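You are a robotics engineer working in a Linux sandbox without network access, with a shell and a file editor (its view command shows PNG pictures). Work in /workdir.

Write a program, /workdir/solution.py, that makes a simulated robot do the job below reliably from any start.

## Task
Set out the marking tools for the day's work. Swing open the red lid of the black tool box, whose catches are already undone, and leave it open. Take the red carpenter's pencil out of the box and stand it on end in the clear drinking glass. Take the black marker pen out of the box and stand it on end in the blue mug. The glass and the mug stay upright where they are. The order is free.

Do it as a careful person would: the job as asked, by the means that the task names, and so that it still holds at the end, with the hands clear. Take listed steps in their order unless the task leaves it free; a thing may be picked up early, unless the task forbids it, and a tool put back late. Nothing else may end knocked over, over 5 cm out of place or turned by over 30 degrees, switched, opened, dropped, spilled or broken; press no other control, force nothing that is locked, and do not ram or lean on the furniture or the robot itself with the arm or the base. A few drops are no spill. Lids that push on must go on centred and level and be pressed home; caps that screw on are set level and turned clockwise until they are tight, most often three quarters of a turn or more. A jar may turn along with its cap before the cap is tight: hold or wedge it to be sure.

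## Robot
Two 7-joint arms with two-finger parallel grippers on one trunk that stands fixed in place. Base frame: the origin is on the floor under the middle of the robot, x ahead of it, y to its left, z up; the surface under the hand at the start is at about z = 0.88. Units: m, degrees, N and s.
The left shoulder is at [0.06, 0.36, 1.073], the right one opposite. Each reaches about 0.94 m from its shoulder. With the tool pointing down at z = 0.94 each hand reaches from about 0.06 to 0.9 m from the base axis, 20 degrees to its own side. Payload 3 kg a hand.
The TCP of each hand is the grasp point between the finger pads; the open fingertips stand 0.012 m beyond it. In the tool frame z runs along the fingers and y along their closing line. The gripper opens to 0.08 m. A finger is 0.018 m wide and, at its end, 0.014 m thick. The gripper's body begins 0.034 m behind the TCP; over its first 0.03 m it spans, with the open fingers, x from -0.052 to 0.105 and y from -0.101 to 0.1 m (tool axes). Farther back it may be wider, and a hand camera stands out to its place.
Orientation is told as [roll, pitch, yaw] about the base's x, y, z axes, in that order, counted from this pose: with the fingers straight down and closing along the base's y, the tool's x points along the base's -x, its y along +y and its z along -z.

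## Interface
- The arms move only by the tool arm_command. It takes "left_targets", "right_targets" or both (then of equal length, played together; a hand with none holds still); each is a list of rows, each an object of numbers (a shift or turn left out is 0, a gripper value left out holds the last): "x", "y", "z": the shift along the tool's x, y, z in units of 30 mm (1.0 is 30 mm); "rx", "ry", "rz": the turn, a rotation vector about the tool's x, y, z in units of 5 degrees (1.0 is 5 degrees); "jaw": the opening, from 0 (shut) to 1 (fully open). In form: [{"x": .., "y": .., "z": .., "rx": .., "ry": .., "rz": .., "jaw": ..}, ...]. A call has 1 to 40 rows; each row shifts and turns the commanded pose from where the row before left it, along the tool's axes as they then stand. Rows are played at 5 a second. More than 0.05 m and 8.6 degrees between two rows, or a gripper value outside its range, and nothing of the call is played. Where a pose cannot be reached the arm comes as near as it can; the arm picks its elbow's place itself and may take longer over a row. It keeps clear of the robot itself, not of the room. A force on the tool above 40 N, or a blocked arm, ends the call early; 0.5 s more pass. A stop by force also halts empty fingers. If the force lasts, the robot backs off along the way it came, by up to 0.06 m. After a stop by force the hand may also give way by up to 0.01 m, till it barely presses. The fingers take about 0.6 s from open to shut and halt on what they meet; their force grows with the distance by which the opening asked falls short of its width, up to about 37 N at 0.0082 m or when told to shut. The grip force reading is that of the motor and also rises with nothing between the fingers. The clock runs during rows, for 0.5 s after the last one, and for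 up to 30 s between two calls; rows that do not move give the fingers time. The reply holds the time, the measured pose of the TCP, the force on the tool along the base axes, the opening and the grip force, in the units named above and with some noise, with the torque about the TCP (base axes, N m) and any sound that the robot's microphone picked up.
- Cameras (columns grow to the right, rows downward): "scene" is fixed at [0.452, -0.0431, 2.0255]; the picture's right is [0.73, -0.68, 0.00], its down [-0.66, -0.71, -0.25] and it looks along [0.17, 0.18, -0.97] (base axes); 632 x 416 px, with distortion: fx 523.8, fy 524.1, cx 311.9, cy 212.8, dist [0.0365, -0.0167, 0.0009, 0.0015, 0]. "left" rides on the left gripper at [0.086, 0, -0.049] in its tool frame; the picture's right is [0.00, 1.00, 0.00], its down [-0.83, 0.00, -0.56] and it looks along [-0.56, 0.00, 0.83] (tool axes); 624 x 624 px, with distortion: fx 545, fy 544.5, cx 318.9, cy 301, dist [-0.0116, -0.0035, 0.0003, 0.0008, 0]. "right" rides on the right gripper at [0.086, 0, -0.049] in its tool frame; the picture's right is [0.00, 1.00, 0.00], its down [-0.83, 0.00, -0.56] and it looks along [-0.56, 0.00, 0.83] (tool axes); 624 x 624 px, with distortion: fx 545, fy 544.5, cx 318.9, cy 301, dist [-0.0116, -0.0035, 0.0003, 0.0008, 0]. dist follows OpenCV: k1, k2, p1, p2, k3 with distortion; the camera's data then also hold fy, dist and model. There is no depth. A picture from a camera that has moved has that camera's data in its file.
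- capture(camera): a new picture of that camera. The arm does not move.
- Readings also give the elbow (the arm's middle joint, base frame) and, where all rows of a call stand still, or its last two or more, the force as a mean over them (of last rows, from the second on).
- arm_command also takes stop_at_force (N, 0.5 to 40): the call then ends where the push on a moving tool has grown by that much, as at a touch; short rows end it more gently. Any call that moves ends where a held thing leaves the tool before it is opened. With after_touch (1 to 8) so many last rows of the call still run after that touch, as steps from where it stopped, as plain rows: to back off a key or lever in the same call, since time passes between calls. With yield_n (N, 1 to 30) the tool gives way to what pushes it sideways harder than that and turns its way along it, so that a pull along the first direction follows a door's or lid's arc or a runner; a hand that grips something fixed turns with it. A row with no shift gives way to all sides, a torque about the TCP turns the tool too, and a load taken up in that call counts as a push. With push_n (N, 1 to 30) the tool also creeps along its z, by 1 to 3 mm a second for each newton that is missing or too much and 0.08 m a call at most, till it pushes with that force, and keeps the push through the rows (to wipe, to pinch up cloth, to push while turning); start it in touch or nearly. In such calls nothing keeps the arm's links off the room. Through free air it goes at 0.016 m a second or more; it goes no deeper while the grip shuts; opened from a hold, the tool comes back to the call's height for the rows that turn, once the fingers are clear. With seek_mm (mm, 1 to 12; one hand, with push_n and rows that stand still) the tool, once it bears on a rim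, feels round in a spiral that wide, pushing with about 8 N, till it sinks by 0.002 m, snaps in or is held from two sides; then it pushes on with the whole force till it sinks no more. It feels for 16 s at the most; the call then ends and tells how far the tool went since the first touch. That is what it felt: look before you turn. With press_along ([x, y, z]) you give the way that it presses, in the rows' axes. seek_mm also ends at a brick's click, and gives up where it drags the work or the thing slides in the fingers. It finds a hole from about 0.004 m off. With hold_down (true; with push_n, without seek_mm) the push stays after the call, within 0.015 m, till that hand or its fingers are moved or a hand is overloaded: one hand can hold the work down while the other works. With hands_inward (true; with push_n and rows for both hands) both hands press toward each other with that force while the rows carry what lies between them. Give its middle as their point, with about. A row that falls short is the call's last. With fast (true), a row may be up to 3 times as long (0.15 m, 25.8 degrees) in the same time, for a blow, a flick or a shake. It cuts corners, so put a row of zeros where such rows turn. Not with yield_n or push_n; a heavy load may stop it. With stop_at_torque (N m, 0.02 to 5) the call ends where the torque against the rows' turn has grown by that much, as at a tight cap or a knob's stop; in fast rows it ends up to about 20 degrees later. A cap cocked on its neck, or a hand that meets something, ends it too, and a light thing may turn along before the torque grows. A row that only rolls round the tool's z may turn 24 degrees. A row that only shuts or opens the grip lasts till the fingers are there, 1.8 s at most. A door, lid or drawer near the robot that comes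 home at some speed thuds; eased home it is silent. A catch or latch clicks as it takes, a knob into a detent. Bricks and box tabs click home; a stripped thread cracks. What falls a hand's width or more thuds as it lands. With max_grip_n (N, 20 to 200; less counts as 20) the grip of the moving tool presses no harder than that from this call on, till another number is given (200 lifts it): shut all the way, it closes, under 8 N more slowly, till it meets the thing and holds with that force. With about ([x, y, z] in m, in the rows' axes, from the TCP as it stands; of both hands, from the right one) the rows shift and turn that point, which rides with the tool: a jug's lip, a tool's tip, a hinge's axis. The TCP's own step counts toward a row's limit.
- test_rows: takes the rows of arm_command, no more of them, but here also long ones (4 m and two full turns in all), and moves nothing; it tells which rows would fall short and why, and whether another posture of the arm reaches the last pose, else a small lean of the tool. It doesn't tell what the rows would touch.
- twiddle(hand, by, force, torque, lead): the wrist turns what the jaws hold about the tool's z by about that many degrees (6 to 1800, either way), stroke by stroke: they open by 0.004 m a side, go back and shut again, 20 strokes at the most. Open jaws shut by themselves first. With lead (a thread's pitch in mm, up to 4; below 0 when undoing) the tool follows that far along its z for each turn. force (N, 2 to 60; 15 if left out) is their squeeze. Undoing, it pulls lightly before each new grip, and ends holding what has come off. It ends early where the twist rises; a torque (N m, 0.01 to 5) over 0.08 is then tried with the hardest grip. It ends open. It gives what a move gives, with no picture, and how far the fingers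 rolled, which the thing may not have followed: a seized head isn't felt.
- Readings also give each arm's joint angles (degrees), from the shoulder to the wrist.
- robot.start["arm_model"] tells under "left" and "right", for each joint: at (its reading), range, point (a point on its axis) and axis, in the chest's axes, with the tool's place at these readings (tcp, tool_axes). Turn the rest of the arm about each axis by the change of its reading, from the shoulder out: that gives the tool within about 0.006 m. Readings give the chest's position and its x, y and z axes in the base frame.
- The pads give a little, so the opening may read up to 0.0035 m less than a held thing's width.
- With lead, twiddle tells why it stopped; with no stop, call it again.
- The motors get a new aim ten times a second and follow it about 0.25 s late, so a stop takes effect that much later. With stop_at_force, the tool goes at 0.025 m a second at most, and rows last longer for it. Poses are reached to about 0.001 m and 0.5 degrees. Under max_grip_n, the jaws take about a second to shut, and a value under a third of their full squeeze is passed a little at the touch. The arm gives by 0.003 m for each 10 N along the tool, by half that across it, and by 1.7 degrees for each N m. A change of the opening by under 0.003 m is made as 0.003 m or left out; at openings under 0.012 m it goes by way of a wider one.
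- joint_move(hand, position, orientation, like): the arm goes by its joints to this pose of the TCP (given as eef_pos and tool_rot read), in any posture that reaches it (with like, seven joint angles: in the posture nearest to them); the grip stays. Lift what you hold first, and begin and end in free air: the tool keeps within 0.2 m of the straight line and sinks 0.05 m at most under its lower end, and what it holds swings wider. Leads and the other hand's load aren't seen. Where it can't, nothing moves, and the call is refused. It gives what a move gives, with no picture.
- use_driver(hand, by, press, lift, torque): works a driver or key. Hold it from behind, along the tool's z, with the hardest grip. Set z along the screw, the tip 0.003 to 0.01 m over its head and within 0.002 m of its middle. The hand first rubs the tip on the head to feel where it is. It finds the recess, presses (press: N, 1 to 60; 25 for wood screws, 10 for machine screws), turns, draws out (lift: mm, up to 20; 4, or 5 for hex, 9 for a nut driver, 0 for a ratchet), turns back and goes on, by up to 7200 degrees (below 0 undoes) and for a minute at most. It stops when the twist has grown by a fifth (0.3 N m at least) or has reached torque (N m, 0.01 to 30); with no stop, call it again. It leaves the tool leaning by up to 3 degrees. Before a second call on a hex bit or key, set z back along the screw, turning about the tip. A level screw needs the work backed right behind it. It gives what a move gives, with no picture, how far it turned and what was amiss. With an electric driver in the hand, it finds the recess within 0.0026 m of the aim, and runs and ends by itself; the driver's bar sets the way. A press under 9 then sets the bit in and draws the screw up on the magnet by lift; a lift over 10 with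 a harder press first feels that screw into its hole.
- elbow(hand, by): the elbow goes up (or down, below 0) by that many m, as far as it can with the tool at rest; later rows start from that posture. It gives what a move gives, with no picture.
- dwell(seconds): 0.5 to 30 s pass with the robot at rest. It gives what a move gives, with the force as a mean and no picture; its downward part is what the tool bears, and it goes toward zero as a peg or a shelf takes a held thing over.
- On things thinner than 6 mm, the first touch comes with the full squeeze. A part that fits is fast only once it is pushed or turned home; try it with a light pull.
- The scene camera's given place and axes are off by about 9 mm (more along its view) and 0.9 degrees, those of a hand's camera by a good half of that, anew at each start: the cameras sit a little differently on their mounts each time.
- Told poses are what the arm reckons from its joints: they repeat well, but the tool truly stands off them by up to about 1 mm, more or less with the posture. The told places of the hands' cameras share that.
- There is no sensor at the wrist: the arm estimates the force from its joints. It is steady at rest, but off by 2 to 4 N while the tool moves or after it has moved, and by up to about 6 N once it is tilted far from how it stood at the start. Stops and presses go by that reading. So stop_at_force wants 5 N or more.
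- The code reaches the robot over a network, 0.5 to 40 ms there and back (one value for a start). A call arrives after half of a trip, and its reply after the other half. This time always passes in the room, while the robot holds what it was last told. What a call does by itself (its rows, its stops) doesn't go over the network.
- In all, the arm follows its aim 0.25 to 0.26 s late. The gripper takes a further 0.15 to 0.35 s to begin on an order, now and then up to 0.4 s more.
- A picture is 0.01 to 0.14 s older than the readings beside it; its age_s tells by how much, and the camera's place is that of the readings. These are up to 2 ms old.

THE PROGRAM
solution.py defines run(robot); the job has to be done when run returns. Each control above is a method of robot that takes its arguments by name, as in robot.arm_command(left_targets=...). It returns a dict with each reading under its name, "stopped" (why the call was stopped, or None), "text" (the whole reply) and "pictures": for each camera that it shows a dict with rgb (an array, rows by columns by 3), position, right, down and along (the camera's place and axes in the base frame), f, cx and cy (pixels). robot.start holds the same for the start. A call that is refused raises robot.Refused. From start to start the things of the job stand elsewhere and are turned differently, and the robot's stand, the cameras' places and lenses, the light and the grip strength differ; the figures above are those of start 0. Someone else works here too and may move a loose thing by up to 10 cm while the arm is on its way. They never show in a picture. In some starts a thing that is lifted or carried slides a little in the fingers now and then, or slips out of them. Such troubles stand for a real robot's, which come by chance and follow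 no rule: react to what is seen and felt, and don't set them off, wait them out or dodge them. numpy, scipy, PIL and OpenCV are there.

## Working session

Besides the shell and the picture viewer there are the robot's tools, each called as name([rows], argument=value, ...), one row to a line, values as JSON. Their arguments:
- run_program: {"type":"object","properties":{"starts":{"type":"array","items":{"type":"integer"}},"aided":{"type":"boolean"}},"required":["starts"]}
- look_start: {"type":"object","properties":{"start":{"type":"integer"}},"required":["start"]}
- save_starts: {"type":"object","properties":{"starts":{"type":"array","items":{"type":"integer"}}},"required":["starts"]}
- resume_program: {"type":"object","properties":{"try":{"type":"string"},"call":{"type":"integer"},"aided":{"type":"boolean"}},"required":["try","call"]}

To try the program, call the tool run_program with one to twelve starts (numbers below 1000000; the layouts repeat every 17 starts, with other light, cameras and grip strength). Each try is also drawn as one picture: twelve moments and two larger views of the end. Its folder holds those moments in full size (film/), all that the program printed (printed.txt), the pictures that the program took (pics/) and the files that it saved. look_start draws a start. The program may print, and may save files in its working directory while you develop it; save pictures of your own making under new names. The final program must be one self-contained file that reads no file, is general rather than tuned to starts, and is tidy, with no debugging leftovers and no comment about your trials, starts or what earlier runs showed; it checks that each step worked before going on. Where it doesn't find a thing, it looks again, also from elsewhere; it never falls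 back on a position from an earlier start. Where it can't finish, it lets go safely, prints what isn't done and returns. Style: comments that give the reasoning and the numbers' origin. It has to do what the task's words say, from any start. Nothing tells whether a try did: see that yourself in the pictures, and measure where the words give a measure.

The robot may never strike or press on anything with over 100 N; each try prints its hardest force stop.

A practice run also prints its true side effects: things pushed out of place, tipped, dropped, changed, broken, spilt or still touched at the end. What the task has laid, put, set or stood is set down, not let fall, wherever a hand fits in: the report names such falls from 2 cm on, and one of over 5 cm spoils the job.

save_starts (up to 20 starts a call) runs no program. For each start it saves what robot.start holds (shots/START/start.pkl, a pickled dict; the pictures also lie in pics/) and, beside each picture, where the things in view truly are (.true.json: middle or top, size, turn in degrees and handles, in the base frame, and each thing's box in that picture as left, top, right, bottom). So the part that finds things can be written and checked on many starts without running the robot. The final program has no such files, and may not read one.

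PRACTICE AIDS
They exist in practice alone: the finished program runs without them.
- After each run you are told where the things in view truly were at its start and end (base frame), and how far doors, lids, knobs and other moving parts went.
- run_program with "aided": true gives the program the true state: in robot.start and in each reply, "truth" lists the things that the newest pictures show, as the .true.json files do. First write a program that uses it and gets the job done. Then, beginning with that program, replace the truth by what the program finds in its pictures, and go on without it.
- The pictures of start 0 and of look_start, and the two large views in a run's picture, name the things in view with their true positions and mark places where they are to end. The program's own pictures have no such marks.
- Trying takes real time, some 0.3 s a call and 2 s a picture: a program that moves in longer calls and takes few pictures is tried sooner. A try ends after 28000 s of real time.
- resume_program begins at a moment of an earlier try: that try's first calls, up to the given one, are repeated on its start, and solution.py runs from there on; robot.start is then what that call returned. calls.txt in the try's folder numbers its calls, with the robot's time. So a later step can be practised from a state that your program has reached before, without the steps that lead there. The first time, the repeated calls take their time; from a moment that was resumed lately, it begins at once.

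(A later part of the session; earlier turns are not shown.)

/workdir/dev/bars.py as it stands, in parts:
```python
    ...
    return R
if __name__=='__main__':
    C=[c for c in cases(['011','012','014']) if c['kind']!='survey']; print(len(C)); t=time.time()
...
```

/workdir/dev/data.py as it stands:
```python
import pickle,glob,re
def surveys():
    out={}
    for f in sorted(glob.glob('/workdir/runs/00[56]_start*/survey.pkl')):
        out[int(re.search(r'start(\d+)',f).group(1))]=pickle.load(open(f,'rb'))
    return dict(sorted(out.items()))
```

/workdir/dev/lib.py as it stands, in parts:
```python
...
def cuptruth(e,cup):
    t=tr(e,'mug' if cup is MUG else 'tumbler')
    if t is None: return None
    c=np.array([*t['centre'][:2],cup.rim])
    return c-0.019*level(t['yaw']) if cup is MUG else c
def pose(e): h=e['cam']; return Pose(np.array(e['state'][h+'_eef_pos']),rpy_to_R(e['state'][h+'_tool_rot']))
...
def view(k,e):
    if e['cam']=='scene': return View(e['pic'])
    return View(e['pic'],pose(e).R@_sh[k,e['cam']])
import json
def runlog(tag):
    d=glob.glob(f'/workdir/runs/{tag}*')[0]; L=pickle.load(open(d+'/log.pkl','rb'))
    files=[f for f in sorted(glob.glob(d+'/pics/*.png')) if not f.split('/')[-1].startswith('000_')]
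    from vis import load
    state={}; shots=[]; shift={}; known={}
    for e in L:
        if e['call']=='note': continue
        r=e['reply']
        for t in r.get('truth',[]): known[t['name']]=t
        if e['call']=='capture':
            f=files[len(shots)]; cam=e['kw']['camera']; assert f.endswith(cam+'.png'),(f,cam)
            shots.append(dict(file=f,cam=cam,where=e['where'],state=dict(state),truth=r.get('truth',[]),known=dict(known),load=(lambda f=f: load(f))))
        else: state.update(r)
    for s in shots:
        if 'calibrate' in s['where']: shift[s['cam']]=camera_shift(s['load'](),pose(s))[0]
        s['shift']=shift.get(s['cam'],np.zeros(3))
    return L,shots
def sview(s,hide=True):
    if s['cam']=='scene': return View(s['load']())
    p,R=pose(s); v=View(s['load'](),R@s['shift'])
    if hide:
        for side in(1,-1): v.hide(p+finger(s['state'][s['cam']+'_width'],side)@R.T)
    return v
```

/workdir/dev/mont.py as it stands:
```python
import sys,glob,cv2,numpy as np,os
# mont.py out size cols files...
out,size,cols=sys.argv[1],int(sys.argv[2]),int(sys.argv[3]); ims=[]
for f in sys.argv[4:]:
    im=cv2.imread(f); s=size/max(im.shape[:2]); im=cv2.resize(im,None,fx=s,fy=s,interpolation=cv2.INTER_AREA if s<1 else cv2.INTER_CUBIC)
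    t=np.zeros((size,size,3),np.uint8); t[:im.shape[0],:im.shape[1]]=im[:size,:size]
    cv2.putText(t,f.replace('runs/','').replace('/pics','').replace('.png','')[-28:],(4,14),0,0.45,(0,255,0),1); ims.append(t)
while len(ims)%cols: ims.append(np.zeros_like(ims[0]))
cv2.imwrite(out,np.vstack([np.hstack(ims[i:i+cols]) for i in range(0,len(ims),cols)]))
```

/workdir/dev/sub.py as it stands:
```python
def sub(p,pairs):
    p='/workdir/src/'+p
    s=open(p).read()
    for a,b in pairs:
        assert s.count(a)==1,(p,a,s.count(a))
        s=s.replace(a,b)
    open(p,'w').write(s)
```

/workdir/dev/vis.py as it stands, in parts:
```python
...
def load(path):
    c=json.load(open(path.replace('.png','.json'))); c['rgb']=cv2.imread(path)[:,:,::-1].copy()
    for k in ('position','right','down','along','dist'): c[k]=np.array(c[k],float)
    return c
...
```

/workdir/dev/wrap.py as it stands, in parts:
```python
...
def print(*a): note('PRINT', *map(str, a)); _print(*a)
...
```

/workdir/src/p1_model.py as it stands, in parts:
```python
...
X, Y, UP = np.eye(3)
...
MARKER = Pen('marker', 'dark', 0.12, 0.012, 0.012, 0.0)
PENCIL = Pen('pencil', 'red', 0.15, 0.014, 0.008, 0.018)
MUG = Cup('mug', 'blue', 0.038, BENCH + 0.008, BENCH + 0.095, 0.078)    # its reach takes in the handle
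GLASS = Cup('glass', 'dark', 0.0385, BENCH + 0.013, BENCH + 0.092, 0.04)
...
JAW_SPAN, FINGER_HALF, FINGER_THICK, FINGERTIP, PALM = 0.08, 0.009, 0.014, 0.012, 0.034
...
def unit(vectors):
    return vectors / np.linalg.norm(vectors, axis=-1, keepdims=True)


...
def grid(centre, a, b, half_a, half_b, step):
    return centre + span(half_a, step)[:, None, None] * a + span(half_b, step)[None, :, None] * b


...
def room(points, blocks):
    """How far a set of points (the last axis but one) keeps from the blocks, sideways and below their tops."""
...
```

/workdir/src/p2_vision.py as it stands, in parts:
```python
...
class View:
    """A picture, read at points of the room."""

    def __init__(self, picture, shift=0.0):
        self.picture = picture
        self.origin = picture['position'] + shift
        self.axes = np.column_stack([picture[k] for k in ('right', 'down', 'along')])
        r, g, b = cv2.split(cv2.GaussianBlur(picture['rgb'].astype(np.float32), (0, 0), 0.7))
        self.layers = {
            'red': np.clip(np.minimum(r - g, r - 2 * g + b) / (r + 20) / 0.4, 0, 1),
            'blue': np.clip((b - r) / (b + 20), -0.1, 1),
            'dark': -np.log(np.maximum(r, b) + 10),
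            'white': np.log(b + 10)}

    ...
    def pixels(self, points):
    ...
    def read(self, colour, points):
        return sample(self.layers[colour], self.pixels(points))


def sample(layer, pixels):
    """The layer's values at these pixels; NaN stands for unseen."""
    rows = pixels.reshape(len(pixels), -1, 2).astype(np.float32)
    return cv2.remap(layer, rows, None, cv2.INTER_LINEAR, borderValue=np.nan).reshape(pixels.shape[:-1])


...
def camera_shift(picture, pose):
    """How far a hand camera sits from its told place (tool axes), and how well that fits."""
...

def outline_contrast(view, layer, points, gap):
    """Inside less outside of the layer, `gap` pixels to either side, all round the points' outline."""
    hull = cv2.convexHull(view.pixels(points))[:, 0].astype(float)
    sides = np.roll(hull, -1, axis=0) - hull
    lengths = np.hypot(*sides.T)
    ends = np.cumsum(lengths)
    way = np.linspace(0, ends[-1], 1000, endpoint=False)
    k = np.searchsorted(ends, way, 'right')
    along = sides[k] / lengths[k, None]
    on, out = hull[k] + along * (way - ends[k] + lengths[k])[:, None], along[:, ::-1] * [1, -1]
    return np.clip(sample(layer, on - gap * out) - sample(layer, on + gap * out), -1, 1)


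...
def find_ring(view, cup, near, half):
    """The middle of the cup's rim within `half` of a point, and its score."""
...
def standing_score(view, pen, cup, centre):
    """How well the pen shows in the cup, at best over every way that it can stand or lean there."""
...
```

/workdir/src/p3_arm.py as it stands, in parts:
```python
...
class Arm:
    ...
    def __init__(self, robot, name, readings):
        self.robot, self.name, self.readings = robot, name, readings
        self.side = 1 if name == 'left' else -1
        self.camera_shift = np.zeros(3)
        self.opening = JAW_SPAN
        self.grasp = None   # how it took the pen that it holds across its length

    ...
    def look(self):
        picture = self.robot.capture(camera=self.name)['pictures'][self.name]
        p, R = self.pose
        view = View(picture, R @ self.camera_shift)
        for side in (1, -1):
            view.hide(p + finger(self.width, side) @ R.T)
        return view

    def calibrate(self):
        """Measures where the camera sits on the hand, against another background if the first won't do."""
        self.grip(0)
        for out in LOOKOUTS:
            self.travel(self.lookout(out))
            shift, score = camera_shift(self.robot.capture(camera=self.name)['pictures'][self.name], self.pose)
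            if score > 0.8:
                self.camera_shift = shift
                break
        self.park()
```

run_program(starts=[44,45,46,47,48,49], aided=true)

```text
start 44: the program ran to its end; ended at 276 s after 164 calls; force stops 0; side effects: none; picture: runs/016_start44/film.png
truly, at the start (base frame, m): tool box lid middle [0.727, -0.05, 1.044], turned to -0.0 degrees (shut 0.0, open 105.0); tumbler middle [0.619, 0.373, 0.926], turned 71.0 degrees; mug middle [0.673, -0.333, 0.927], turned 101.0 degrees; left tool box catch middle [0.602, 0.062, 0.96], turned to 100.0 degrees (shut 0.0, open 100.0)
truly, at the end (base frame, m): tool box lid middle [0.903, -0.053, 1.099], turned to 105.0 degrees (shut 0.0, open 105.0); carpenter pencil middle [0.614, 0.375, 0.967], turned 132.0 degrees; tumbler middle [0.619, 0.373, 0.926], turned 71.0 degrees; marker pen middle [0.659, -0.343, 0.945], turned 149.0 degrees; mug middle [0.673, -0.333, 0.927], turned 101.0 degrees; right tool box catch middle [0.603, -0.165, 0.96], turned to 100.0 degrees (shut 0.0, open 100.0)
truly, parts that move: tool box lid turns from 0 (shut) to 105 (open) degrees: -0 at the start, -0 to 105 on the way, 105 at the end; left tool box catch turns from 0 (shut) to 100 (open) degrees: 100 at the start, 100 to 100 on the way, 100 at the end; right tool box catch turns from 0 (shut) to 100 (open) degrees: 100 at the start, 100 to 100 on the way, 100 at the end; bench drill chuck turns from 0 (shut) to 360 (open) degrees: -0 at the start, -0 to -0 on the way, -0 at the end; first old screw head turns from 0 (shut) to 360 (open) degrees: 0 at the start, 0 to 0 on the way, 0 at the end; bench drill trigger slides from 0 (shut) to 7 (open) mm: -0 at the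 start, -0 to -0 on the way, -0 at the end; bench drill direction switch slides from -4 (shut) to 4 (open) mm: 4 at the start, 4 to 4 on the way, 4 at the end; bench impact driver chuck turns from 0 (shut) to 360 (open) degrees: -0 at the start, -0 to -0 on the way, -0 at the end
The lid is open and both pens stand in their cups.

start 45: the program ran to its end; ended at 311 s after 184 calls; force stops 0; side effects: none; picture: runs/016_start45/film.png
truly, at the start (base frame, m): tool box lid middle [0.727, 0.1, 1.044], turned to -0.0 degrees (shut 0.0, open 105.0); tumbler middle [0.707, 0.379, 0.926], turned -160.0 degrees; mug middle [0.54, -0.186, 0.927], turned 20.0 degrees
truly, at the end (base frame, m): tool box lid middle [0.903, 0.099, 1.099], turned to 105.0 degrees (shut 0.0, open 105.0); carpenter pencil middle [0.721, 0.402, 0.963], turned 50.0 degrees; tumbler middle [0.707, 0.379, 0.926], turned -160.0 degrees; marker pen middle [0.524, -0.192, 0.947], turned 0.0 degrees; mug middle [0.54, -0.186, 0.927], turned 20.0 degrees; left tool box catch middle [0.604, 0.213, 0.96], turned to 100.0 degrees (shut 0.0, open 100.0); bench drill direction switch middle [0.868, -0.394, 1.067], slid to 0.004 (shut -0.004, open 0.004); bench drill chuck middle [0.9, -0.317, 1.096], turned to -0.0 degrees (shut 0.0, open 360.0); bench drill trigger middle [0.879, -0.375, 1.05], slid to -0.0 (shut 0.0, open 0.007); bench drill middle [0.869, -0.401, 1.032], turned 70.0 degrees
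truly, parts that move: tool box lid turns from 0 (shut) to 105 (open) degrees: -0 at the start, -0 to 105 on the way, 105 at the end; left tool box catch turns from 0 (shut) to 100 (open) degrees: 100 at the start, 100 to 100 on the way, 100 at the end; bench drill direction switch slides from -4 (shut) to 4 (open) mm: 4 at the start, 4 to 4 on the way, 4 at the end; bench drill chuck turns from 0 (shut) to 360 (open) degrees: -0 at the start, -0 to -0 on the way, -0 at the end; bench drill trigger slides from 0 (shut) to 7 (open) mm: -0 at the start, -0 to -0 on the way, -0 at the end; right tool box catch turns from 0 (shut) to 100 (open) degrees: 100 at the start, 100 to 100 on the way, 100 at the end; dowel slides from 0 (shut) to 14 (open) mm: 0 at the start, 0 to 0 on the way, 0 at the end; first old screw head turns from 0 (shut) to 360 (open) degrees: 0 at the start, 0 to 0 on the way, 0 at the end
the fingers came up without the pencil
The lid is open and both pens stand in their cups.

start 46: the program ran to its end; ended at 470 s after 237 calls; force stops 0; side effects: none; picture: runs/016_start46/film.png
truly, at the start (base frame, m): tool box lid middle [0.777, 0.1, 1.044], turned to -0.0 degrees (shut 0.0, open 105.0); tumbler middle [0.698, 0.493, 0.926], turned 114.0 degrees; mug middle [0.681, -0.292, 0.927], turned -91.0 degrees; left tool box catch middle [0.652, 0.212, 0.96], turned to 100.0 degrees (shut 0.0, open 100.0)
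truly, at the end (base frame, m): tool box lid middle [0.952, 0.104, 1.099], turned to 105.0 degrees (shut 0.0, open 105.0); carpenter pencil middle [0.69, 0.493, 0.967], turned -180.0 degrees; tumbler middle [0.698, 0.493, 0.926], turned 114.0 degrees; marker pen middle [0.666, -0.261, 0.946], turned -45.0 degrees; mug middle [0.681, -0.292, 0.927], turned -91.0 degrees; left tool box catch middle [0.652, 0.216, 0.96], turned to 100.0 degrees (shut 0.0, open 100.0)
truly, parts that move: tool box lid turns from 0 (shut) to 105 (open) degrees: -0 at the start, -0 to 105 on the way, 105 at the end; left tool box catch turns from 0 (shut) to 100 (open) degrees: 100 at the start, 100 to 100 on the way, 100 at the end; right tool box catch turns from 0 (shut) to 100 (open) degrees: 100 at the start, 100 to 100 on the way, 100 at the end; dowel slides from 0 (shut) to 14 (open) mm: 0 at the start, 0 to 0 on the way, 0 at the end; bench drill chuck turns from 0 (shut) to 360 (open) degrees: -0 at the start, -0 to -0 on the way, -0 at the end; first old screw head turns from 0 (shut) to 360 (open) degrees: 0 at the start, 0 to 0 on the way, 0 at the end; cam lock turns from 0 (shut) to 180 (open) degrees: 0 at the start, 0 to 0 on the way, 0 at the end; bench drill trigger slides from 0 (shut) to 7 (open) mm: -0 at the start, -0 to -0 on the way, -0 at the end
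the fingers came up without the marker
the fingers came up without the marker
the fingers came up without the marker
the fingers came up without the marker
The lid is open and both pens stand in their cups.

start 47: the program ran to its end; ended at 73 s after 42 calls; force stops 0; side effects: none; picture: runs/016_start47/film.png
truly, at the start (base frame, m): tool box lid middle [0.777, 0.0, 1.044], turned to -0.0 degrees (shut 0.0, open 105.0); tumbler middle [0.655, 0.514, 0.926], turned 161.0 degrees; mug middle [0.708, -0.277, 0.927], turned -158.0 degrees
truly, at the end (base frame, m): tool box lid middle [0.952, 0.007, 1.099], turned to 105.0 degrees (shut 0.0, open 105.0); carpenter pencil middle [0.774, -0.043, 0.888], turned 180.0 degrees; tumbler middle [0.655, 0.514, 0.926], turned 161.0 degrees; marker pen middle [0.769, 0.055, 0.89], turned 180.0 degrees; mug middle [0.708, -0.277, 0.927], turned -158.0 degrees
truly, parts that move: tool box lid turns from 0 (shut) to 105 (open) degrees: -0 at the start, -0 to 105 on the way, 105 at the end; right tool box catch turns from 0 (shut) to 100 (open) degrees: 100 at the start, 100 to 100 on the way, 100 at the end; left tool box catch turns from 0 (shut) to 100 (open) degrees: 100 at the start, 100 to 100 on the way, 100 at the end; dowel slides from 0 (shut) to 14 (open) mm: 0 at the start, 0 to 0 on the way, 0 at the end
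no upright mug is to be seen
t_out, pen, cup)):
                        ~~~~~~~~~~~^^^^^^^^^^^^^^^^^^^^^^^^^^^^^^^
  File "solution.py", line 964, in persist
    if self.tidy_up() and step(*things):
                          ~~~~^^^^^^^^^
  File "solution.py", line 1058, in _empty
    _both(self, arm, pen, cup); arm.park()
    ~~~~~^^^^^^^^^^^^^^^^^^^^^
  File "solution.py", line 1039, in _both
    arm.go(self.poise(arm, pen, self.cups[cup] + off * level(heading), CLEAR + z, heading))
                                ~~~~~~~~~^^^^^
KeyError: Cup(name='mug', colour='blue', radius=0.038, floor=0.888, rim=0.975, reach=0.078)

start 48: the program ran to its end; ended at 318 s after 182 calls; force stops 0; side effects: none; picture: runs/016_start48/film.png
truly, at the start (base frame, m): tool box lid middle [0.727, 0.05, 1.044], turned to -0.0 degrees (shut 0.0, open 105.0); tumbler middle [0.543, 0.276, 0.926], turned -101.0 degrees; mug middle [0.532, -0.345, 0.927], turned -99.0 degrees
truly, at the end (base frame, m): tool box lid middle [0.903, 0.046, 1.099], turned to 105.0 degrees (shut 0.0, open 105.0); carpenter pencil middle [0.544, 0.259, 0.954], turned -84.0 degrees; tumbler middle [0.543, 0.276, 0.926], turned -101.0 degrees; marker pen middle [0.534, -0.329, 0.947], turned 0.0 degrees; mug middle [0.532, -0.345, 0.927], turned -99.0 degrees; left tool box catch middle [0.603, 0.158, 0.96], turned to 100.0 degrees (shut 0.0, open 100.0); bench drill direction switch middle [0.868, -0.444, 1.067], slid to 0.004 (shut -0.004, open 0.004); bench drill chuck middle [0.9, -0.367, 1.096], turned to -0.0 degrees (shut 0.0, open 360.0)
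truly, parts that move: tool box lid turns from 0 (shut) to 105 (open) degrees: -0 at the start, -0 to 105 on the way, 105 at the end; left tool box catch turns from 0 (shut) to 100 (open) degrees: 100 at the start, 100 to 100 on the way, 100 at the end; bench drill direction switch slides from -4 (shut) to 4 (open) mm: 4 at the start, 4 to 4 on the way, 4 at the end; bench drill chuck turns from 0 (shut) to 360 (open) degrees: -0 at the start, -0 to -0 on the way, -0 at the end; right tool box catch turns from 0 (shut) to 100 (open) degrees: 100 at the start, 100 to 100 on the way, 100 at the end; first old screw head turns from 0 (shut) to 360 (open) degrees: 0 at the start, 0 to 0 on the way, 0 at the end; dowel slides from 0 (shut) to 14 (open) mm: 0 at the start, 0 to 0 on the way, 0 at the end
the fingers came up without the marker
The lid is open and both pens stand in their cups.

start 49: the program ran to its end; ended at 367 s after 201 calls; force stops 0; side effects: none; picture: runs/016_start49/film.png
truly, at the start (base frame, m): tool box lid middle [0.727, 0.05, 1.044], turned to -0.0 degrees (shut 0.0, open 105.0); tumbler middle [0.656, 0.554, 0.926], turned 101.0 degrees; mug middle [0.672, -0.445, 0.927], turned 62.0 degrees; right tool box catch middle [0.602, -0.062, 0.96], turned to 100.0 degrees (shut 0.0, open 100.0); left tool box catch middle [0.602, 0.162, 0.96], turned to 100.0 degrees (shut 0.0, open 100.0)
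truly, at the end (base frame, m): tool box lid middle [0.902, 0.054, 1.099], turned to 105.0 degrees (shut 0.0, open 105.0); carpenter pencil middle [0.639, 0.554, 0.954], turned -178.0 degrees; tumbler middle [0.656, 0.554, 0.926], turned 102.0 degrees; marker pen middle [0.682, -0.46, 0.945], turned -180.0 degrees; mug middle [0.672, -0.445, 0.927], turned 62.0 degrees; left tool box catch middle [0.603, 0.168, 0.96], turned to 100.0 degrees (shut 0.0, open 100.0); bench drill chuck middle [0.9, -0.367, 1.096], turned to -0.0 degrees (shut 0.0, open 360.0)
truly, parts that move: tool box lid turns from 0 (shut) to 105 (open) degrees: -0 at the start, -0 to 105 on the way, 105 at the end; right tool box catch turns from 0 (shut) to 100 (open) degrees: 100 at the start, 100 to 100 on the way, 100 at the end; left tool box catch turns from 0 (shut) to 100 (open) degrees: 100 at the start, 100 to 100 on the way, 100 at the end; bench drill chuck turns from 0 (shut) to 360 (open) degrees: -0 at the start, -0 to -0 on the way, -0 at the end; dowel slides from 0 (shut) to 14 (open) mm: 0 at the start, 0 to 0 on the way, 0 at the end; first old screw head turns from 0 (shut) to 360 (open) degrees: 0 at the start, 0 to 0 on the way, 0 at the end; bench impact driver chuck turns from 0 (shut) to 360 (open) degrees: -0 at the start, -0 to -0 on the way, -0 at the end; bench impact driver trigger slides from 0 (shut) to 7 (open) mm: -0 at the start, -0 to -0 on the way, -0 at the end
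the fingers came up without the marker
the fingers came up without the marker
The lid is open and both pens stand in their cups.
```

```bash
cd /workdir/dev; python3 rep.py 016_start47 'find_ring' | sed 's/ #/\n#/g'; python3 rep.py 016_start4[5689] 'PRINT|grasp' | sed 's/ #/\n#/g' | grep -v _lean; cd ..; python3 dev/mont.py view/m.png 420 3 $(ls runs/016_start47/pics/*.png | grep -v 000_ | sed -n '4,9p')
```

```text
016_start47 M off 328 z [0.882, 0.897] tilt 23 P off 570 z [0.884, 0.892] tilt 0
#find_ring locate_cup glass [0.6576 0.5149 0.972 ] 0.96
#find_ring locate_cup mug [ 0.724 -0.2697 0.975 ] 0.43
#find_ring locate_cup mug [0.3799 0.219 0.975 ] 0.02
#find_ring locate_cup mug [ 0.7255 -0.2685 0.975 ] 0.36
#find_ring locate_cup mug [0.5963 0.1163 0.975 ] 0.02
#find_ring locate_cup mug [ 0.7467 -0.3488 0.975 ] 0.22
#find_ring locate_cup mug [0.83 0.6967 0.975 ] 0.04
016_start45 M off 2 z [0.887, 1.007] tilt 90 P off 27 z [0.892, 1.034] tilt 68
#grasp left tcp [-0.0114 0.0477 0.0174] head -0.8455 skew 0. pitch 80 open 0.04 off 0. tail 0.06
#grasp right tcp [-0.0213 -0.0482 0.016 ] head -0.8069 skew 0. pitch 90 open 0.04 off 0. tail 0.059 
    119 lower MOVE P [ -5. -50.   8.]->[12. -2.  8.] yaw 180.0->179.0 tilt 0
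#PRINT the fingers came up without the pencil
#grasp right tcp [-0.0085 -0.0011 0.0174] head 0.6544 skew 0. pitch 80 open 0.04 off -0. tail 0.059 
    143 lift SLIDE P right [19.7 -0.8 14.7]->[19.2 -0.2 17.6] tilt 4 
#PRINT The lid is open and both pens stand in their cups.
016_start46 M off 19 z [0.886, 1.005] tilt 97 P off 8 z [0.892, 1.042] tilt 90
#grasp left tcp [-0.0114 0.0472 0.0174] head 0.2482 skew 0. pitch 80 open 0.04 off 0. tail 0.06 
    53 lower MOVE M [-10.  51.  10.]->[ 12. 149.  10.] yaw -180.0->171.0 tilt 157
#PRINT the fingers came up without the marker
#grasp left tcp [0.0395 0.0901 0.016 ] head 181.7144 skew 190. pitch 90 open 0.08 off 0.0569 tail 0.032
#PRINT the fingers came up without the marker
#grasp left tcp [0.0445 0.0922 0.016 ] head 181.5997 skew 190. pitch 90 open 0.08 off 0.0536 tail 0.028 
    92 pick MOVE M [ 13. 148.   9.]->[ 13. 128.  10.] yaw 171.0->171.0 tilt 23
#PRINT the fingers came up without the marker
#grasp left tcp [0.0157 0.0767 0.016 ] head 180.6607 skew 190. pitch 90 open 0.08 off 0.0487 tail 0.056 
    110 pick MOVE M [ 13. 128.   9.]->[ 13. 118.  10.] yaw 171.0->171.0 tilt 67
#PRINT the fingers came up without the marker
#grasp left tcp [0.0164 0.0893 0.016 ] head 180.5125 skew 190. pitch 90 open 0.08 off 0.0247 tail 0.056 
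#grasp right tcp [-0.0213 -0.0512 0.0174] head -0.1694 skew 0. pitch 80 open 0.04 off 0. tail 0.059 
    198 hand_over SLIDE P right [12.4  0.8 13.9]->[13.  -0.5 12.5] tilt 55
#PRINT The lid is open and both pens stand in their cups.
016_start48 M off 3 z [0.887, 1.007] tilt 90 P off 17 z [0.892, 1.016] tilt 127
#grasp left tcp [-0.0165 0.0534 0.016 ] head -0.3362 skew 0. pitch 90 open 0.04 off -0. tail 0.056 
    53 lower MOVE M [-10.  48.  10.]->[ 32. -13.  10.] yaw -180.0->179.0 tilt 23
#PRINT the fingers came up without the marker
#grasp left tcp [ 0.0248 -0.0089 0.016 ] head 178.9055 skew 180. pitch 90 open 0.024 off 0. tail 0.06 
    76 hand_over SLIDE M left [-2.3  0.8  8.2]->[-0.8 -0.2  7. ] tilt 49
#grasp right tcp [-0.0219 -0.0496 0.016 ] head -0.3007 skew 0. pitch 90 open 0.04 off -0. tail 0.059 
#PRINT The lid is open and both pens stand in their cups.
016_start49 M off 19 z [0.886, 1.004] tilt 82 P off 17 z [0.892, 1.017] tilt 127
#grasp left tcp [-0.011 0.0489 0.0174] head -0.6217 skew 0. pitch 80 open 0.04 off 0. tail 0.06 
    53 lower MOVE M [-10.  53.  10.]->[ 17. 128.  10.] yaw 180.0->179.0 tilt 23
#PRINT the fingers came up without the marker
#grasp left tcp [0.0183 0.0766 0.016 ] head 178.1333 skew 180. pitch 90 open 0.08 off 0.048 tail 0.056 
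    74 pick MOVE M [ 17. 128.   9.]->[ 17. 115.  10.] yaw 179.0->179.0 tilt 157
#PRINT the fingers came up without the marker
#grasp left tcp [0.0146 0.0868 0.016 ] head 177.8042 skew 180. pitch 90 open 0.08 off 0.024 tail 0.06 
    93 lift SLIDE M left [ 0.1 -0.5  7.3]->[-0.3 -0.7 12.3] tilt 157 
#grasp right tcp [-0.0229 -0.0495 0.016 ] head -0.4377 skew 0. pitch 90 open 0.04 off -0. tail 0.059 
    161 hand_over SLIDE P right [14.4  1.   9. ]->[14.7 -0.  11. ] tilt 47 
#PRINT The lid is open and both pens stand in their cups.
```

View /workdir/view/m.png

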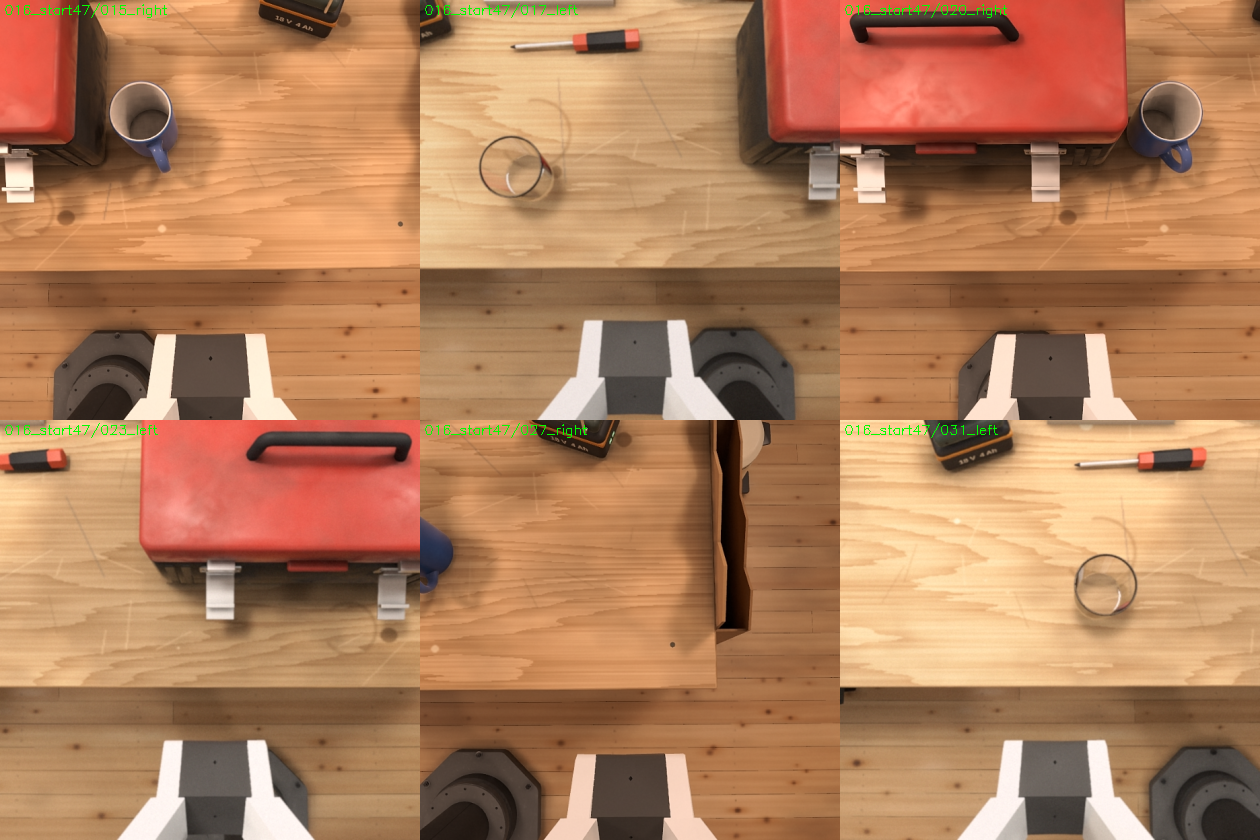

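```bash
cd /workdir/dev; cat > t25.py <<'E'
from lib import *
import glob
for d in sorted(glob.glob('/workdir/runs/01[2456]*')):
    tag=d.split('/')[-1]; L,shots=runlog(tag); out=[]
    for s in shots:
        if 'calibrate' in s['where']:
            v=sview(s,False); p,R=pose(s)
            pad=grid(p+R@[FINGER_HALF,0,.002],R[:,1],R[:,2],.005,.004,.001)
            white=np.concatenate([grid(p+R@[FINGER_HALF,k*.0115,.002],R[:,1],R[:,2],.001,.004,.001) for k in(1,-1)])
            for pts in(pad,white):
                px=v.pixels(pts).reshape(-1,2).astype(int); c=np.median(v.picture['rgb'][px[:,1],px[:,0]],axis=0)
                out+=[int(c[1]),'%.2f %.2f |'%(c[0]/c[1],c[2]/c[1])]
    print(tag[-7:],*out)
E
timeout 550 python3 t25.py
```

```text
start17 107 1.02 0.98 | 255 1.00 1.00 | 114 1.02 0.97 | 255 1.00 1.00 |
start18 106 1.06 0.97 | 255 1.00 1.00 | 98 1.07 0.93 | 255 1.00 1.00 |
start19 93 0.99 1.01 | 255 0.97 1.00 | 73 1.05 0.96 | 232 1.02 0.99 |
start21 84 0.99 0.99 | 222 0.97 1.00 | 94 1.02 0.99 | 255 1.00 1.00 |
start22 100 0.99 0.98 | 255 1.00 1.00 | 73 1.01 1.00 | 234 0.99 1.01 |
start23 105 0.97 1.04 | 255 1.00 1.00 | 80 0.99 1.00 | 254 0.98 1.00 |
start24 73 0.97 1.07 | 229 0.96 1.04 | 62 1.03 1.05 | 213 0.99 1.04 |
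start25 70 0.96 1.09 | 227 0.96 1.04 | 56 0.93 1.09 | 194 0.92 1.08 |
start26 80 0.99 1.06 | 238 0.98 1.03 | 59 1.02 1.03 | 199 0.99 1.03 |
start27 115 1.00 0.97 | 255 1.00 1.00 | 81 1.07 0.94 | 229 1.02 1.00 |
start28 96 0.96 1.02 | 255 1.00 1.00 | 79 0.97 1.03 | 238 0.98 1.00 |
start29 87 0.97 1.06 | 254 0.97 1.00 | 68 1.00 0.99 | 226 0.98 1.00 |
start38 102 1.01 0.97 | 232 0.99 1.01 | 96 0.98 0.99 | 255 1.00 1.00 |
start40 100 1.04 1.00 | 232 1.00 1.00 | 93 1.03 1.01 | 247 0.99 1.02 |
start34 87 0.98 1.07 | 253 0.99 1.00 | 72 0.97 1.10 | 240 0.95 1.05 |
start35 79 1.03 0.95 | 246 1.00 0.97 | 69 1.00 0.97 | 232 0.98 0.99 |
start36 87 1.01 0.99 | 237 0.99 0.99 | 92 1.02 1.00 | 255 1.00 1.00 |
start37 89 1.04 0.96 | 250 1.00 0.98 | 70 1.03 0.97 | 232 0.99 1.00 |
start39 98 0.94 0.96 | 255 0.99 1.00 | 79 1.04 0.97 | 251 1.01 0.99 |
start41 91 0.99 1.00 | 255 0.99 1.00 | 81 1.00 1.04 | 255 1.00 1.00 |
start42 98 1.04 0.96 | 255 1.00 1.00 | 61 1.03 0.97 | 207 0.99 1.00 |
start43 91 1.03 0.97 | 255 1.00 1.00 | 76 1.03 0.95 | 251 0.99 0.97 |
start44 101 1.03 0.99 | 255 1.00 1.00 | 68 1.04 0.97 | 227 1.00 0.99 |
start45 109 1.00 1.03 | 255 1.00 1.00 | 95 1.01 1.01 | 255 1.00 1.00 |
start46 71 1.04 0.94 | 217 1.01 0.97 | 61 1.02 0.98 | 207 0.99 1.00 |
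start47 109 1.07 0.94 | 255 1.00 1.00 | 71 1.23 0.86 | 221 1.15 0.90 |
start48 101 1.07 0.97 | 255 1.00 1.00 | 71 1.10 0.94 | 236 1.03 0.97 |
start49 80 1.10 0.97 | 231 1.06 0.96 | 69 1.00 1.03 | 230 0.98 1.03 |
```

```bash
cd /workdir/dev; python3 - <<'E'
from sub import sub
sub('p2_vision.py',[
('''    """A picture, read at points of the room."""

    def __init__(self, picture, shift=0.0):
''','''    """A picture, read at points of the room. `shift` corrects the camera's place, `gains` its colour cast."""

    def __init__(self, picture, shift=0.0, gains=1.0):
'''),
("cv2.GaussianBlur(picture['rgb'].astype(np.float32), (0, 0), 0.7))","cv2.GaussianBlur((picture['rgb'] * gains).astype(np.float32), (0, 0), 0.7))"),
('''def outline_contrast(''','''def colour_gains(picture, pose, shift):
    """The gains for red, green and blue that show the shut fingers' dark pads as the plain grey that they are."""
    pads = pose.p + grid(FINGER_HALF * X, Y, UP, 0.005, 0.005, 0.0005) @ pose.R.T
    columns, rows = View(picture, pose.R @ shift).pixels(pads).astype(int).reshape(-1, 2).T
    grey = picture['rgb'][rows, columns].mean(0)
    return grey[1] / grey


def outline_contrast('''),
])
sub('p3_arm.py',[
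("        self.camera_shift = np.zeros(3)\n","        self.camera_shift, self.gains = np.zeros(3), np.ones(3)\n"),
("view = View(picture, R @ self.camera_shift)","view = View(picture, R @ self.camera_shift, self.gains)"),
('''        """Measures where the camera sits on the hand, against another background if the first won't do."""''',
'''        """Measures the camera's place and colour cast on the fingers, against another background if need be."""'''),
("""            shift, score = camera_shift(self.robot.capture(camera=self.name)['pictures'][self.name], self.pose)
            if score > 0.8:
                self.camera_shift = shift
""","""            picture = self.robot.capture(camera=self.name)['pictures'][self.name]
            shift, score = camera_shift(picture, self.pose)
            if score > 0.8:
                self.camera_shift, self.gains = shift, colour_gains(picture, self.pose, shift)
"""),
])
s=open('lib.py').read()
s=s.replace("""        if 'calibrate' in s['where']: shift[s['cam']]=camera_shift(s['load'](),pose(s))[0]
""","""        if 'calibrate' in s['where']:
            key=s['file']
            if key not in _cal: _cal[key]=camera_shift(s['load'](),pose(s)); pickle.dump(_cal,open('/workdir/dev/cal.pkl','wb'))
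            shift[s['cam']]=_cal[key][0]; gains[s['cam']]=colour_gains(s['load'](),pose(s),shift[s['cam']])
        s['gains']=gains.get(s['cam'],np.ones(3))
""").replace("state={}; shots=[]; shift={}; known={}","state={}; shots=[]; shift={}; known={}; gains={}").replace("v=View(s['load'](),R@s['shift'])","v=View(spoil(s['load']()) if spoil else s['load'](),R@s['shift'],s['gains'])").replace("def sview(s,hide=True):","def sview(s,hide=True,spoil=None):").replace("import json\n","import json,os\n_cal=pickle.load(open('/workdir/dev/cal.pkl','rb')) if os.path.exists('/workdir/dev/cal.pkl') else {}\n")
s+='''
def spoiler(blur=0,noise=0,gain=1,seed=0):
    def f(p):
        rng=np.random.default_rng(seed); im=p['rgb'].astype(np.float32)*gain
        if blur: im=cv2.GaussianBlur(im,(0,0),blur)
        return {**p,'rgb':np.clip(im+rng.normal(0,noise,im.shape),0,255).astype(np.uint8)}
    return f
def tags(pat): return [d.split('/')[-1] for d in sorted(glob.glob('/workdir/runs/'+pat+'*')) if os.path.exists(d+'/log.pkl')]
'''
open('lib.py','w').write(s)
E
cat > t26.py <<'E'
from lib import *
cv2.setNumThreads(0)
import multiprocessing as mp
S=[]; CS=[]
for tag in tags('01[2456]'):
    L,shots=runlog(tag); seen=set()
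    for s in shots:
        if s['cam']!='scene' and abs(pose(s).p[2]-1.33)<.01 and 'calibrate' not in s['where'] and s['cam'] not in seen:
            seen.add(s['cam']); S.append((tag,s))
from lib import _cal
print('cal scores',np.sort([v[1] for v in _cal.values()])[:6]*100)
def job(i):
    tag,s=S[i]; out=[]
    for sp in(None,spoiler(1.3,4),spoiler(0,5,.55),spoiler(0,0,1.4)):
        v=sview(s,spoil=sp); row=[]
        for cup in(MUG,GLASS):
            c,sc=find_ring(v,cup,v.origin,.32); t=cuptruth({'truth':list(s['known'].values())},cup)
            mine=(cup is MUG)==(s['cam']=='right')
            ok=t is not None and np.linalg.norm(c-t)<.015
            row.append((sc if ok else -1) if mine else (0 if ok else sc))
        out.append(row)
    return out
with mp.Pool(2) as p: R=np.array(p.map(job,range(len(S))))*100
right=np.array([s['cam']=='right' for _,s in S])
for k,n in enumerate(('plain','blur','dark','bright')):
    print(n,'mug true',np.sort(R[right,k,0])[:6],'false',R[~right,k,0].max().round(),'| glass true',np.sort(R[~right,k,1])[:6],'false',np.sort(R[right,k,1])[-3:])
E
timeout 570 python3 t26.py
```

```text
Traceback (most recent call last):
  File "/workdir/dev/t26.py", line 6, in <module>
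    L,shots=runlog(tag); seen=set()
            ~~~~~~^^^^^
  File "/workdir/dev/lib.py", line 40, in runlog
    shift[s['cam']]=_cal[key][0]; gains[s['cam']]=colour_gains(s['load'](),pose(s),shift[s['cam']])
                                                  ~~~~~~~~~~~~^^^^^^^^^^^^^^^^^^^^^^^^^^^^^^^^^^^^^
  File "sol", line 252, in colour_gains
IndexError: index 634 is out of bounds for axis 0 with size 624
```

```bash
cd /workdir/dev; python3 - <<'E'
from sub import sub
sub('p2_vision.py',[
('''    pads = pose.p + grid(FINGER_HALF * X, Y, UP, 0.005, 0.005, 0.0005) @ pose.R.T
    columns, rows = View(picture, pose.R @ shift).pixels(pads).astype(int).reshape(-1, 2).T
    grey = picture['rgb'][rows, columns].mean(0)
''','''    pads = pose.p + grid(np.array([FINGER_HALF, 0, 0.004]), Y, UP, 0.005, 0.003, 0.0005) @ pose.R.T
    pixels = View(picture, pose.R @ shift).pixels(pads)
    grey = np.array([np.nanmean(sample(layer, pixels)) for layer in cv2.split(picture['rgb'].astype(np.float32))])
''')])
E
timeout 570 python3 t26.py
```

```text
cal scores [91.7 93.8 94.2 94.8 94.8 95. ]
plain mug true [91.4 93.3 94.2 94.2 95.7 96.6] false 30.0 | glass true [70.2 71.2 72.2 73.4 82.  82.1] false [17.4 19.5 19.6]
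blur mug true [83.5 85.5 85.9 86.2 87.8 88.2] false 26.0 | glass true [45.4 49.  59.7 69.4 69.6 70.8] false [15.3 15.4 15.7]
dark mug true [85.1 86.8 88.  88.  88.1 88.3] false 28.0 | glass true [68.6 69.5 69.7 72.2 79.9 80.6] false [14.5 14.9 15.2]
bright mug true [69.9 71.  75.7 76.6 81.1 82.6] false 31.0 | glass true [70.8 72.2 72.2 74.1 81.9 82.5] false [18.5 19.7 20.9]
```

```bash
cd /workdir/dev; cat > t24.py <<'E'
from lib import *
D=[]
for tag in tags('016'):
    L,shots=runlog(tag); n=0
    for s in shots:
        if '_both' in s['where']:
            cup,pen=(GLASS,PENCIL) if s['cam']=='left' else (MUG,MARKER)
            c=cuptruth({'truth':list(s['known'].values())},cup); v=sview(s)
            centre,sc=find_ring(v,cup,c,.03)
            kind='full' if '_check' in s['where'] else 'empty'
            D.append(dict(tag=tag,kind=kind,k=n%4,cup=cup,pen=pen,centre=centre,sc=sc,v=v,s=s)); n+=1
if __name__=='__main__':
  for cup,pen in((MUG,MARKER),(GLASS,PENCIL)):
    for kind in('empty','full'):
        print(cup.name,kind,*[np.array([standing_score(d['v'],pen,cup,d['centre'])*100 for d in D if d['kind']==kind and d['cup']==cup and d['k']==k]).round() for k in range(4)],'ring',round(min(d['sc'] for d in D if d['kind']==kind and d['cup']==cup),2))
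  ims=[]
  for d in D:
    if d['cup'] is MUG and d['k'] in(0,3) or d['cup'] is GLASS and d['k']==0:
        v=d['v']; u,w=v.pixels(d['centre']); im=cv2.getRectSubPix(v.picture['rgb'],(220,220),(float(u),float(w)))[...,::-1].copy()
        cv2.putText(im,d['tag'][-2:]+' %.2f'%standing_score(v,d['pen'],d['cup'],d['centre']),(2,12),0,.45,(0,255,0)); ims.append(im)
  while len(ims)%6: ims.append(ims[0]*0)
  cv2.imwrite('/workdir/view/m.png',np.vstack([np.hstack(ims[i:i+6]) for i in range(0,len(ims),6)]))
E
timeout 550 python3 t24.py
```

```text
mug empty [30. 31. 29. 33. 34.] [18. 17. 23. 24. 21.] [39. 28. 26. 40. 40.] [60. 41. 59. 42. 50.] ring 0.58
mug full [28. 81. 55. 82. 75.] [37. 90. 59. 89. 71.] [ 85.  93. 100.  91.  85.] [96. 85. 98. 85. 86.] ring 0.61
glass empty [18. 23. 24.  7. 19.] [19. 23. 24.  2. 22.] [ 3.  2. 10. 13.  9.] [11.  9. 13. 15.  4.] ring 0.22
glass full [ 61. 100. 100. 100.  38.] [ 64. 100. 100. 100.  23.] [100.  97. 100. 100. 100.] [100.  88. 100. 100. 100.] ring 0.1
```

View /workdir/view/m.png

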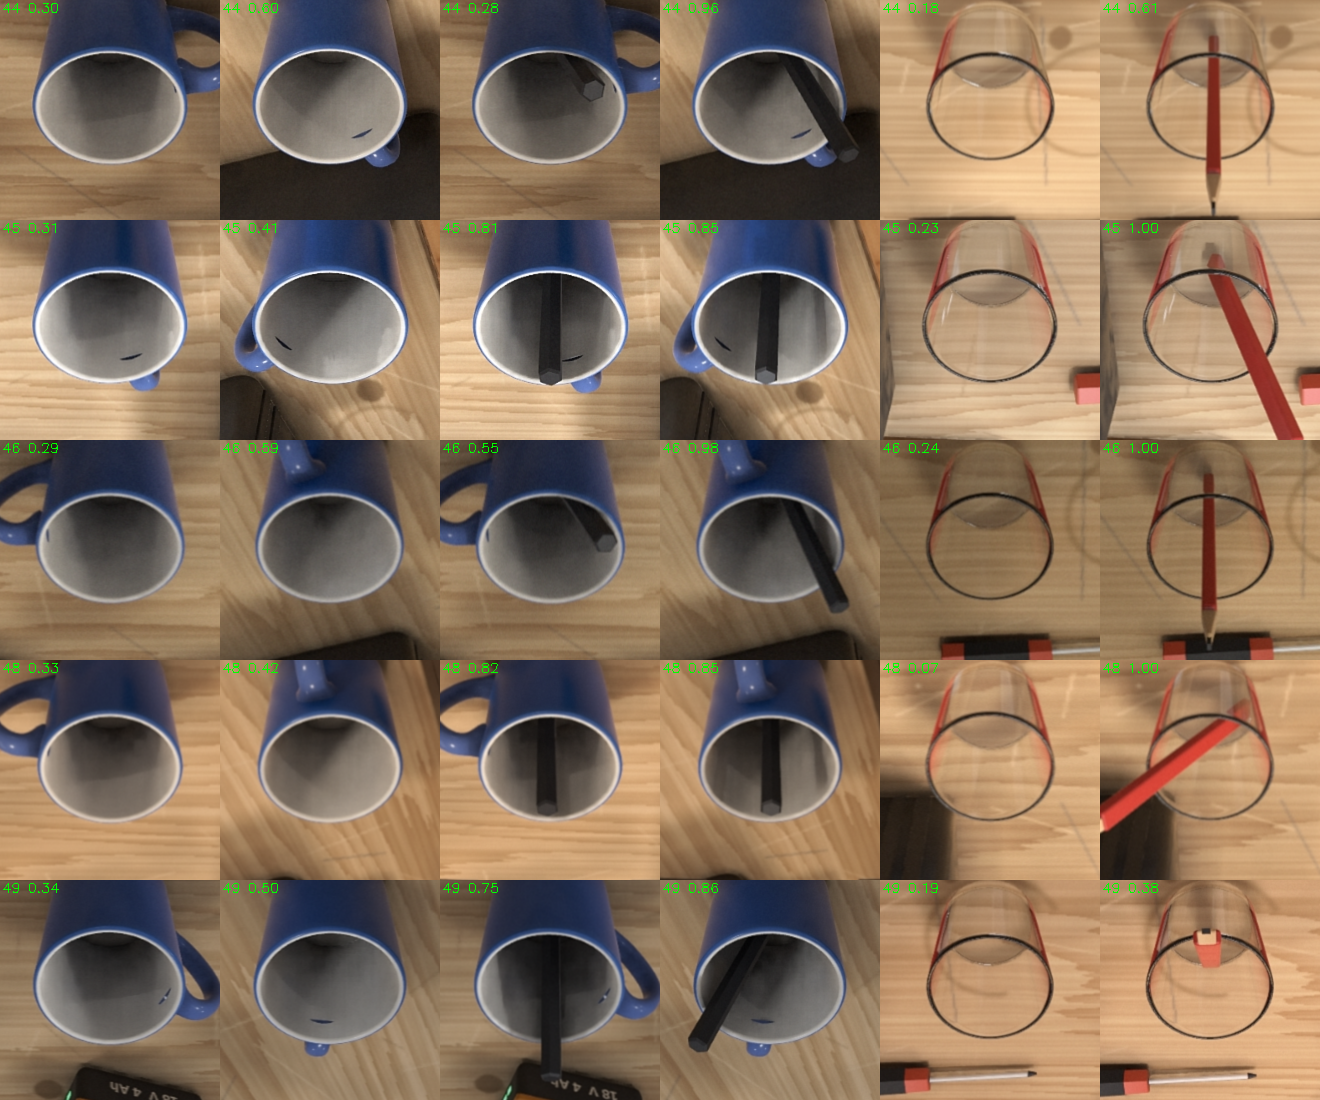

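```bash
cd /workdir/dev; cat > t27.py <<'E'
from t24 import *
import itertools
def sc(view,pen,cup,centre,ins,sat,minw,marg,frm):
    spots = grid(centre, X, Y, 0.032, 0.032, 0.004).reshape(-1, 3)
    spots = spots[np.linalg.norm(spots - centre, axis=1) < cup.radius - 0.005]
    feet = spots[::2, None, None] - (cup.rim - cup.floor) * UP
    axes = unit(spots[None, :, None] - feet)
    points = (feet + axes * np.linspace(frm, 1, 12)[:, None] * pen.length).reshape(-1, 12, 3)
    axes, rays = axes.reshape(-1, 1, 3), unit(points - view.origin)
    across = np.cross(axes, rays)
    inside, outside = ([view.read(pen.colour, points + side * distance * unit(across)) for side in (1, -1)]
                       for distance in (ins, pen.width / 2 + 0.005))
    ridge = np.clip(np.nan_to_num(np.minimum(*inside) - np.maximum(*outside)) / sat, -1, 1)
    at_rim = points + rays * ((cup.rim - points[..., 2]) / rays[..., 2])[..., None]
    in_sight = (points[..., 2] > cup.rim) | (np.linalg.norm(at_rim - centre, axis=-1) < cup.radius-marg)
    weights = in_sight * np.linalg.norm(across, axis=-1)
    return float(np.max((ridge * weights).sum(1) / np.maximum(weights.sum(1), minw)))
for d in D: d['c']=cuptruth({'truth':list(d['s']['known'].values())},d['cup'])
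for par in itertools.product((.0015,.0025),(.5,.7),(4,6),(0,.004),(.3,)):
    out=[]
    for cup in(MUG,GLASS):
        R={kind:np.array([sc(d['v'],d['pen'],cup,d['c'],*par) for d in D if d['kind']==kind and d['cup']==cup]).reshape(-1,4)*100 for kind in('empty','full')}
        out+=[cup.name,'empty',R['empty'].max(0).round(),'full',np.maximum(R['full'][:,0],R['full'][:,3]).min().round(),np.median(R['full'][:,0]).round()]
    print(par,*out,flush=True)
E
timeout 550 python3 t27.py
```

```text
(0.0015, 0.5, 4, 0, 0.3) mug empty [63. 41. 69. 81.] full 98.0 87.0 glass empty [27. 28. 19. 35.] full 100.0 100.0
(0.0015, 0.5, 4, 0.004, 0.3) mug empty [63. 41. 69. 81.] full 98.0 87.0 glass empty [27. 28. 18. 31.] full 100.0 100.0
(0.0015, 0.5, 6, 0, 0.3) mug empty [43. 29. 54. 55.] full 87.0 87.0 glass empty [27. 28. 15. 25.] full 100.0 100.0
(0.0015, 0.5, 6, 0.004, 0.3) mug empty [43. 29. 48. 54.] full 89.0 87.0 glass empty [27. 28. 14. 23.] full 100.0 100.0
(0.0015, 0.7, 4, 0, 0.3) mug empty [45. 30. 54. 68.] full 90.0 73.0 glass empty [25. 27. 14. 25.] full 100.0 100.0
(0.0015, 0.7, 4, 0.004, 0.3) mug empty [45. 30. 56. 68.] full 90.0 72.0 glass empty [25. 27. 13. 22.] full 100.0 100.0
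(0.0015, 0.7, 6, 0, 0.3) mug empty [31. 21. 41. 46.] full 78.0 73.0 glass empty [25. 27. 11. 18.] full 100.0 100.0
(0.0015, 0.7, 6, 0.004, 0.3) mug empty [31. 21. 37. 45.] full 81.0 72.0 glass empty [25. 27. 10. 16.] full 100.0 100.0
(0.0025, 0.5, 4, 0, 0.3) mug empty [50. 33. 65. 79.] full 97.0 83.0 glass empty [26. 28. 16. 20.] full 100.0 100.0
(0.0025, 0.5, 4, 0.004, 0.3) mug empty [50. 35. 65. 79.] full 97.0 83.0 glass empty [26. 28. 14. 20.] full 100.0 100.0
(0.0025, 0.5, 6, 0, 0.3) mug empty [36. 22. 51. 53.] full 82.0 83.0 glass empty [26. 28. 12. 15.] full 100.0 100.0
(0.0025, 0.5, 6, 0.004, 0.3) mug empty [36. 25. 45. 53.] full 84.0 83.0 glass empty [26. 28. 11. 15.] full 100.0 100.0
(0.0025, 0.7, 4, 0, 0.3) mug empty [36. 24. 50. 61.] full 85.0 70.0 glass empty [22. 26. 11. 14.] full 100.0 100.0
(0.0025, 0.7, 4, 0.004, 0.3) mug empty [36. 25. 49. 61.] full 85.0 70.0 glass empty [22. 26. 10. 14.] full 100.0 100.0
(0.0025, 0.7, 6, 0, 0.3) mug empty [26. 18. 38. 42.] full 76.0 70.0 glass empty [22. 26.  9. 11.] full 100.0 100.0
(0.0025, 0.7, 6, 0.004, 0.3) mug empty [26. 18. 34. 41.] full 78.0 70.0 glass empty [22. 26.  9. 11.] full 100.0 100.0
```

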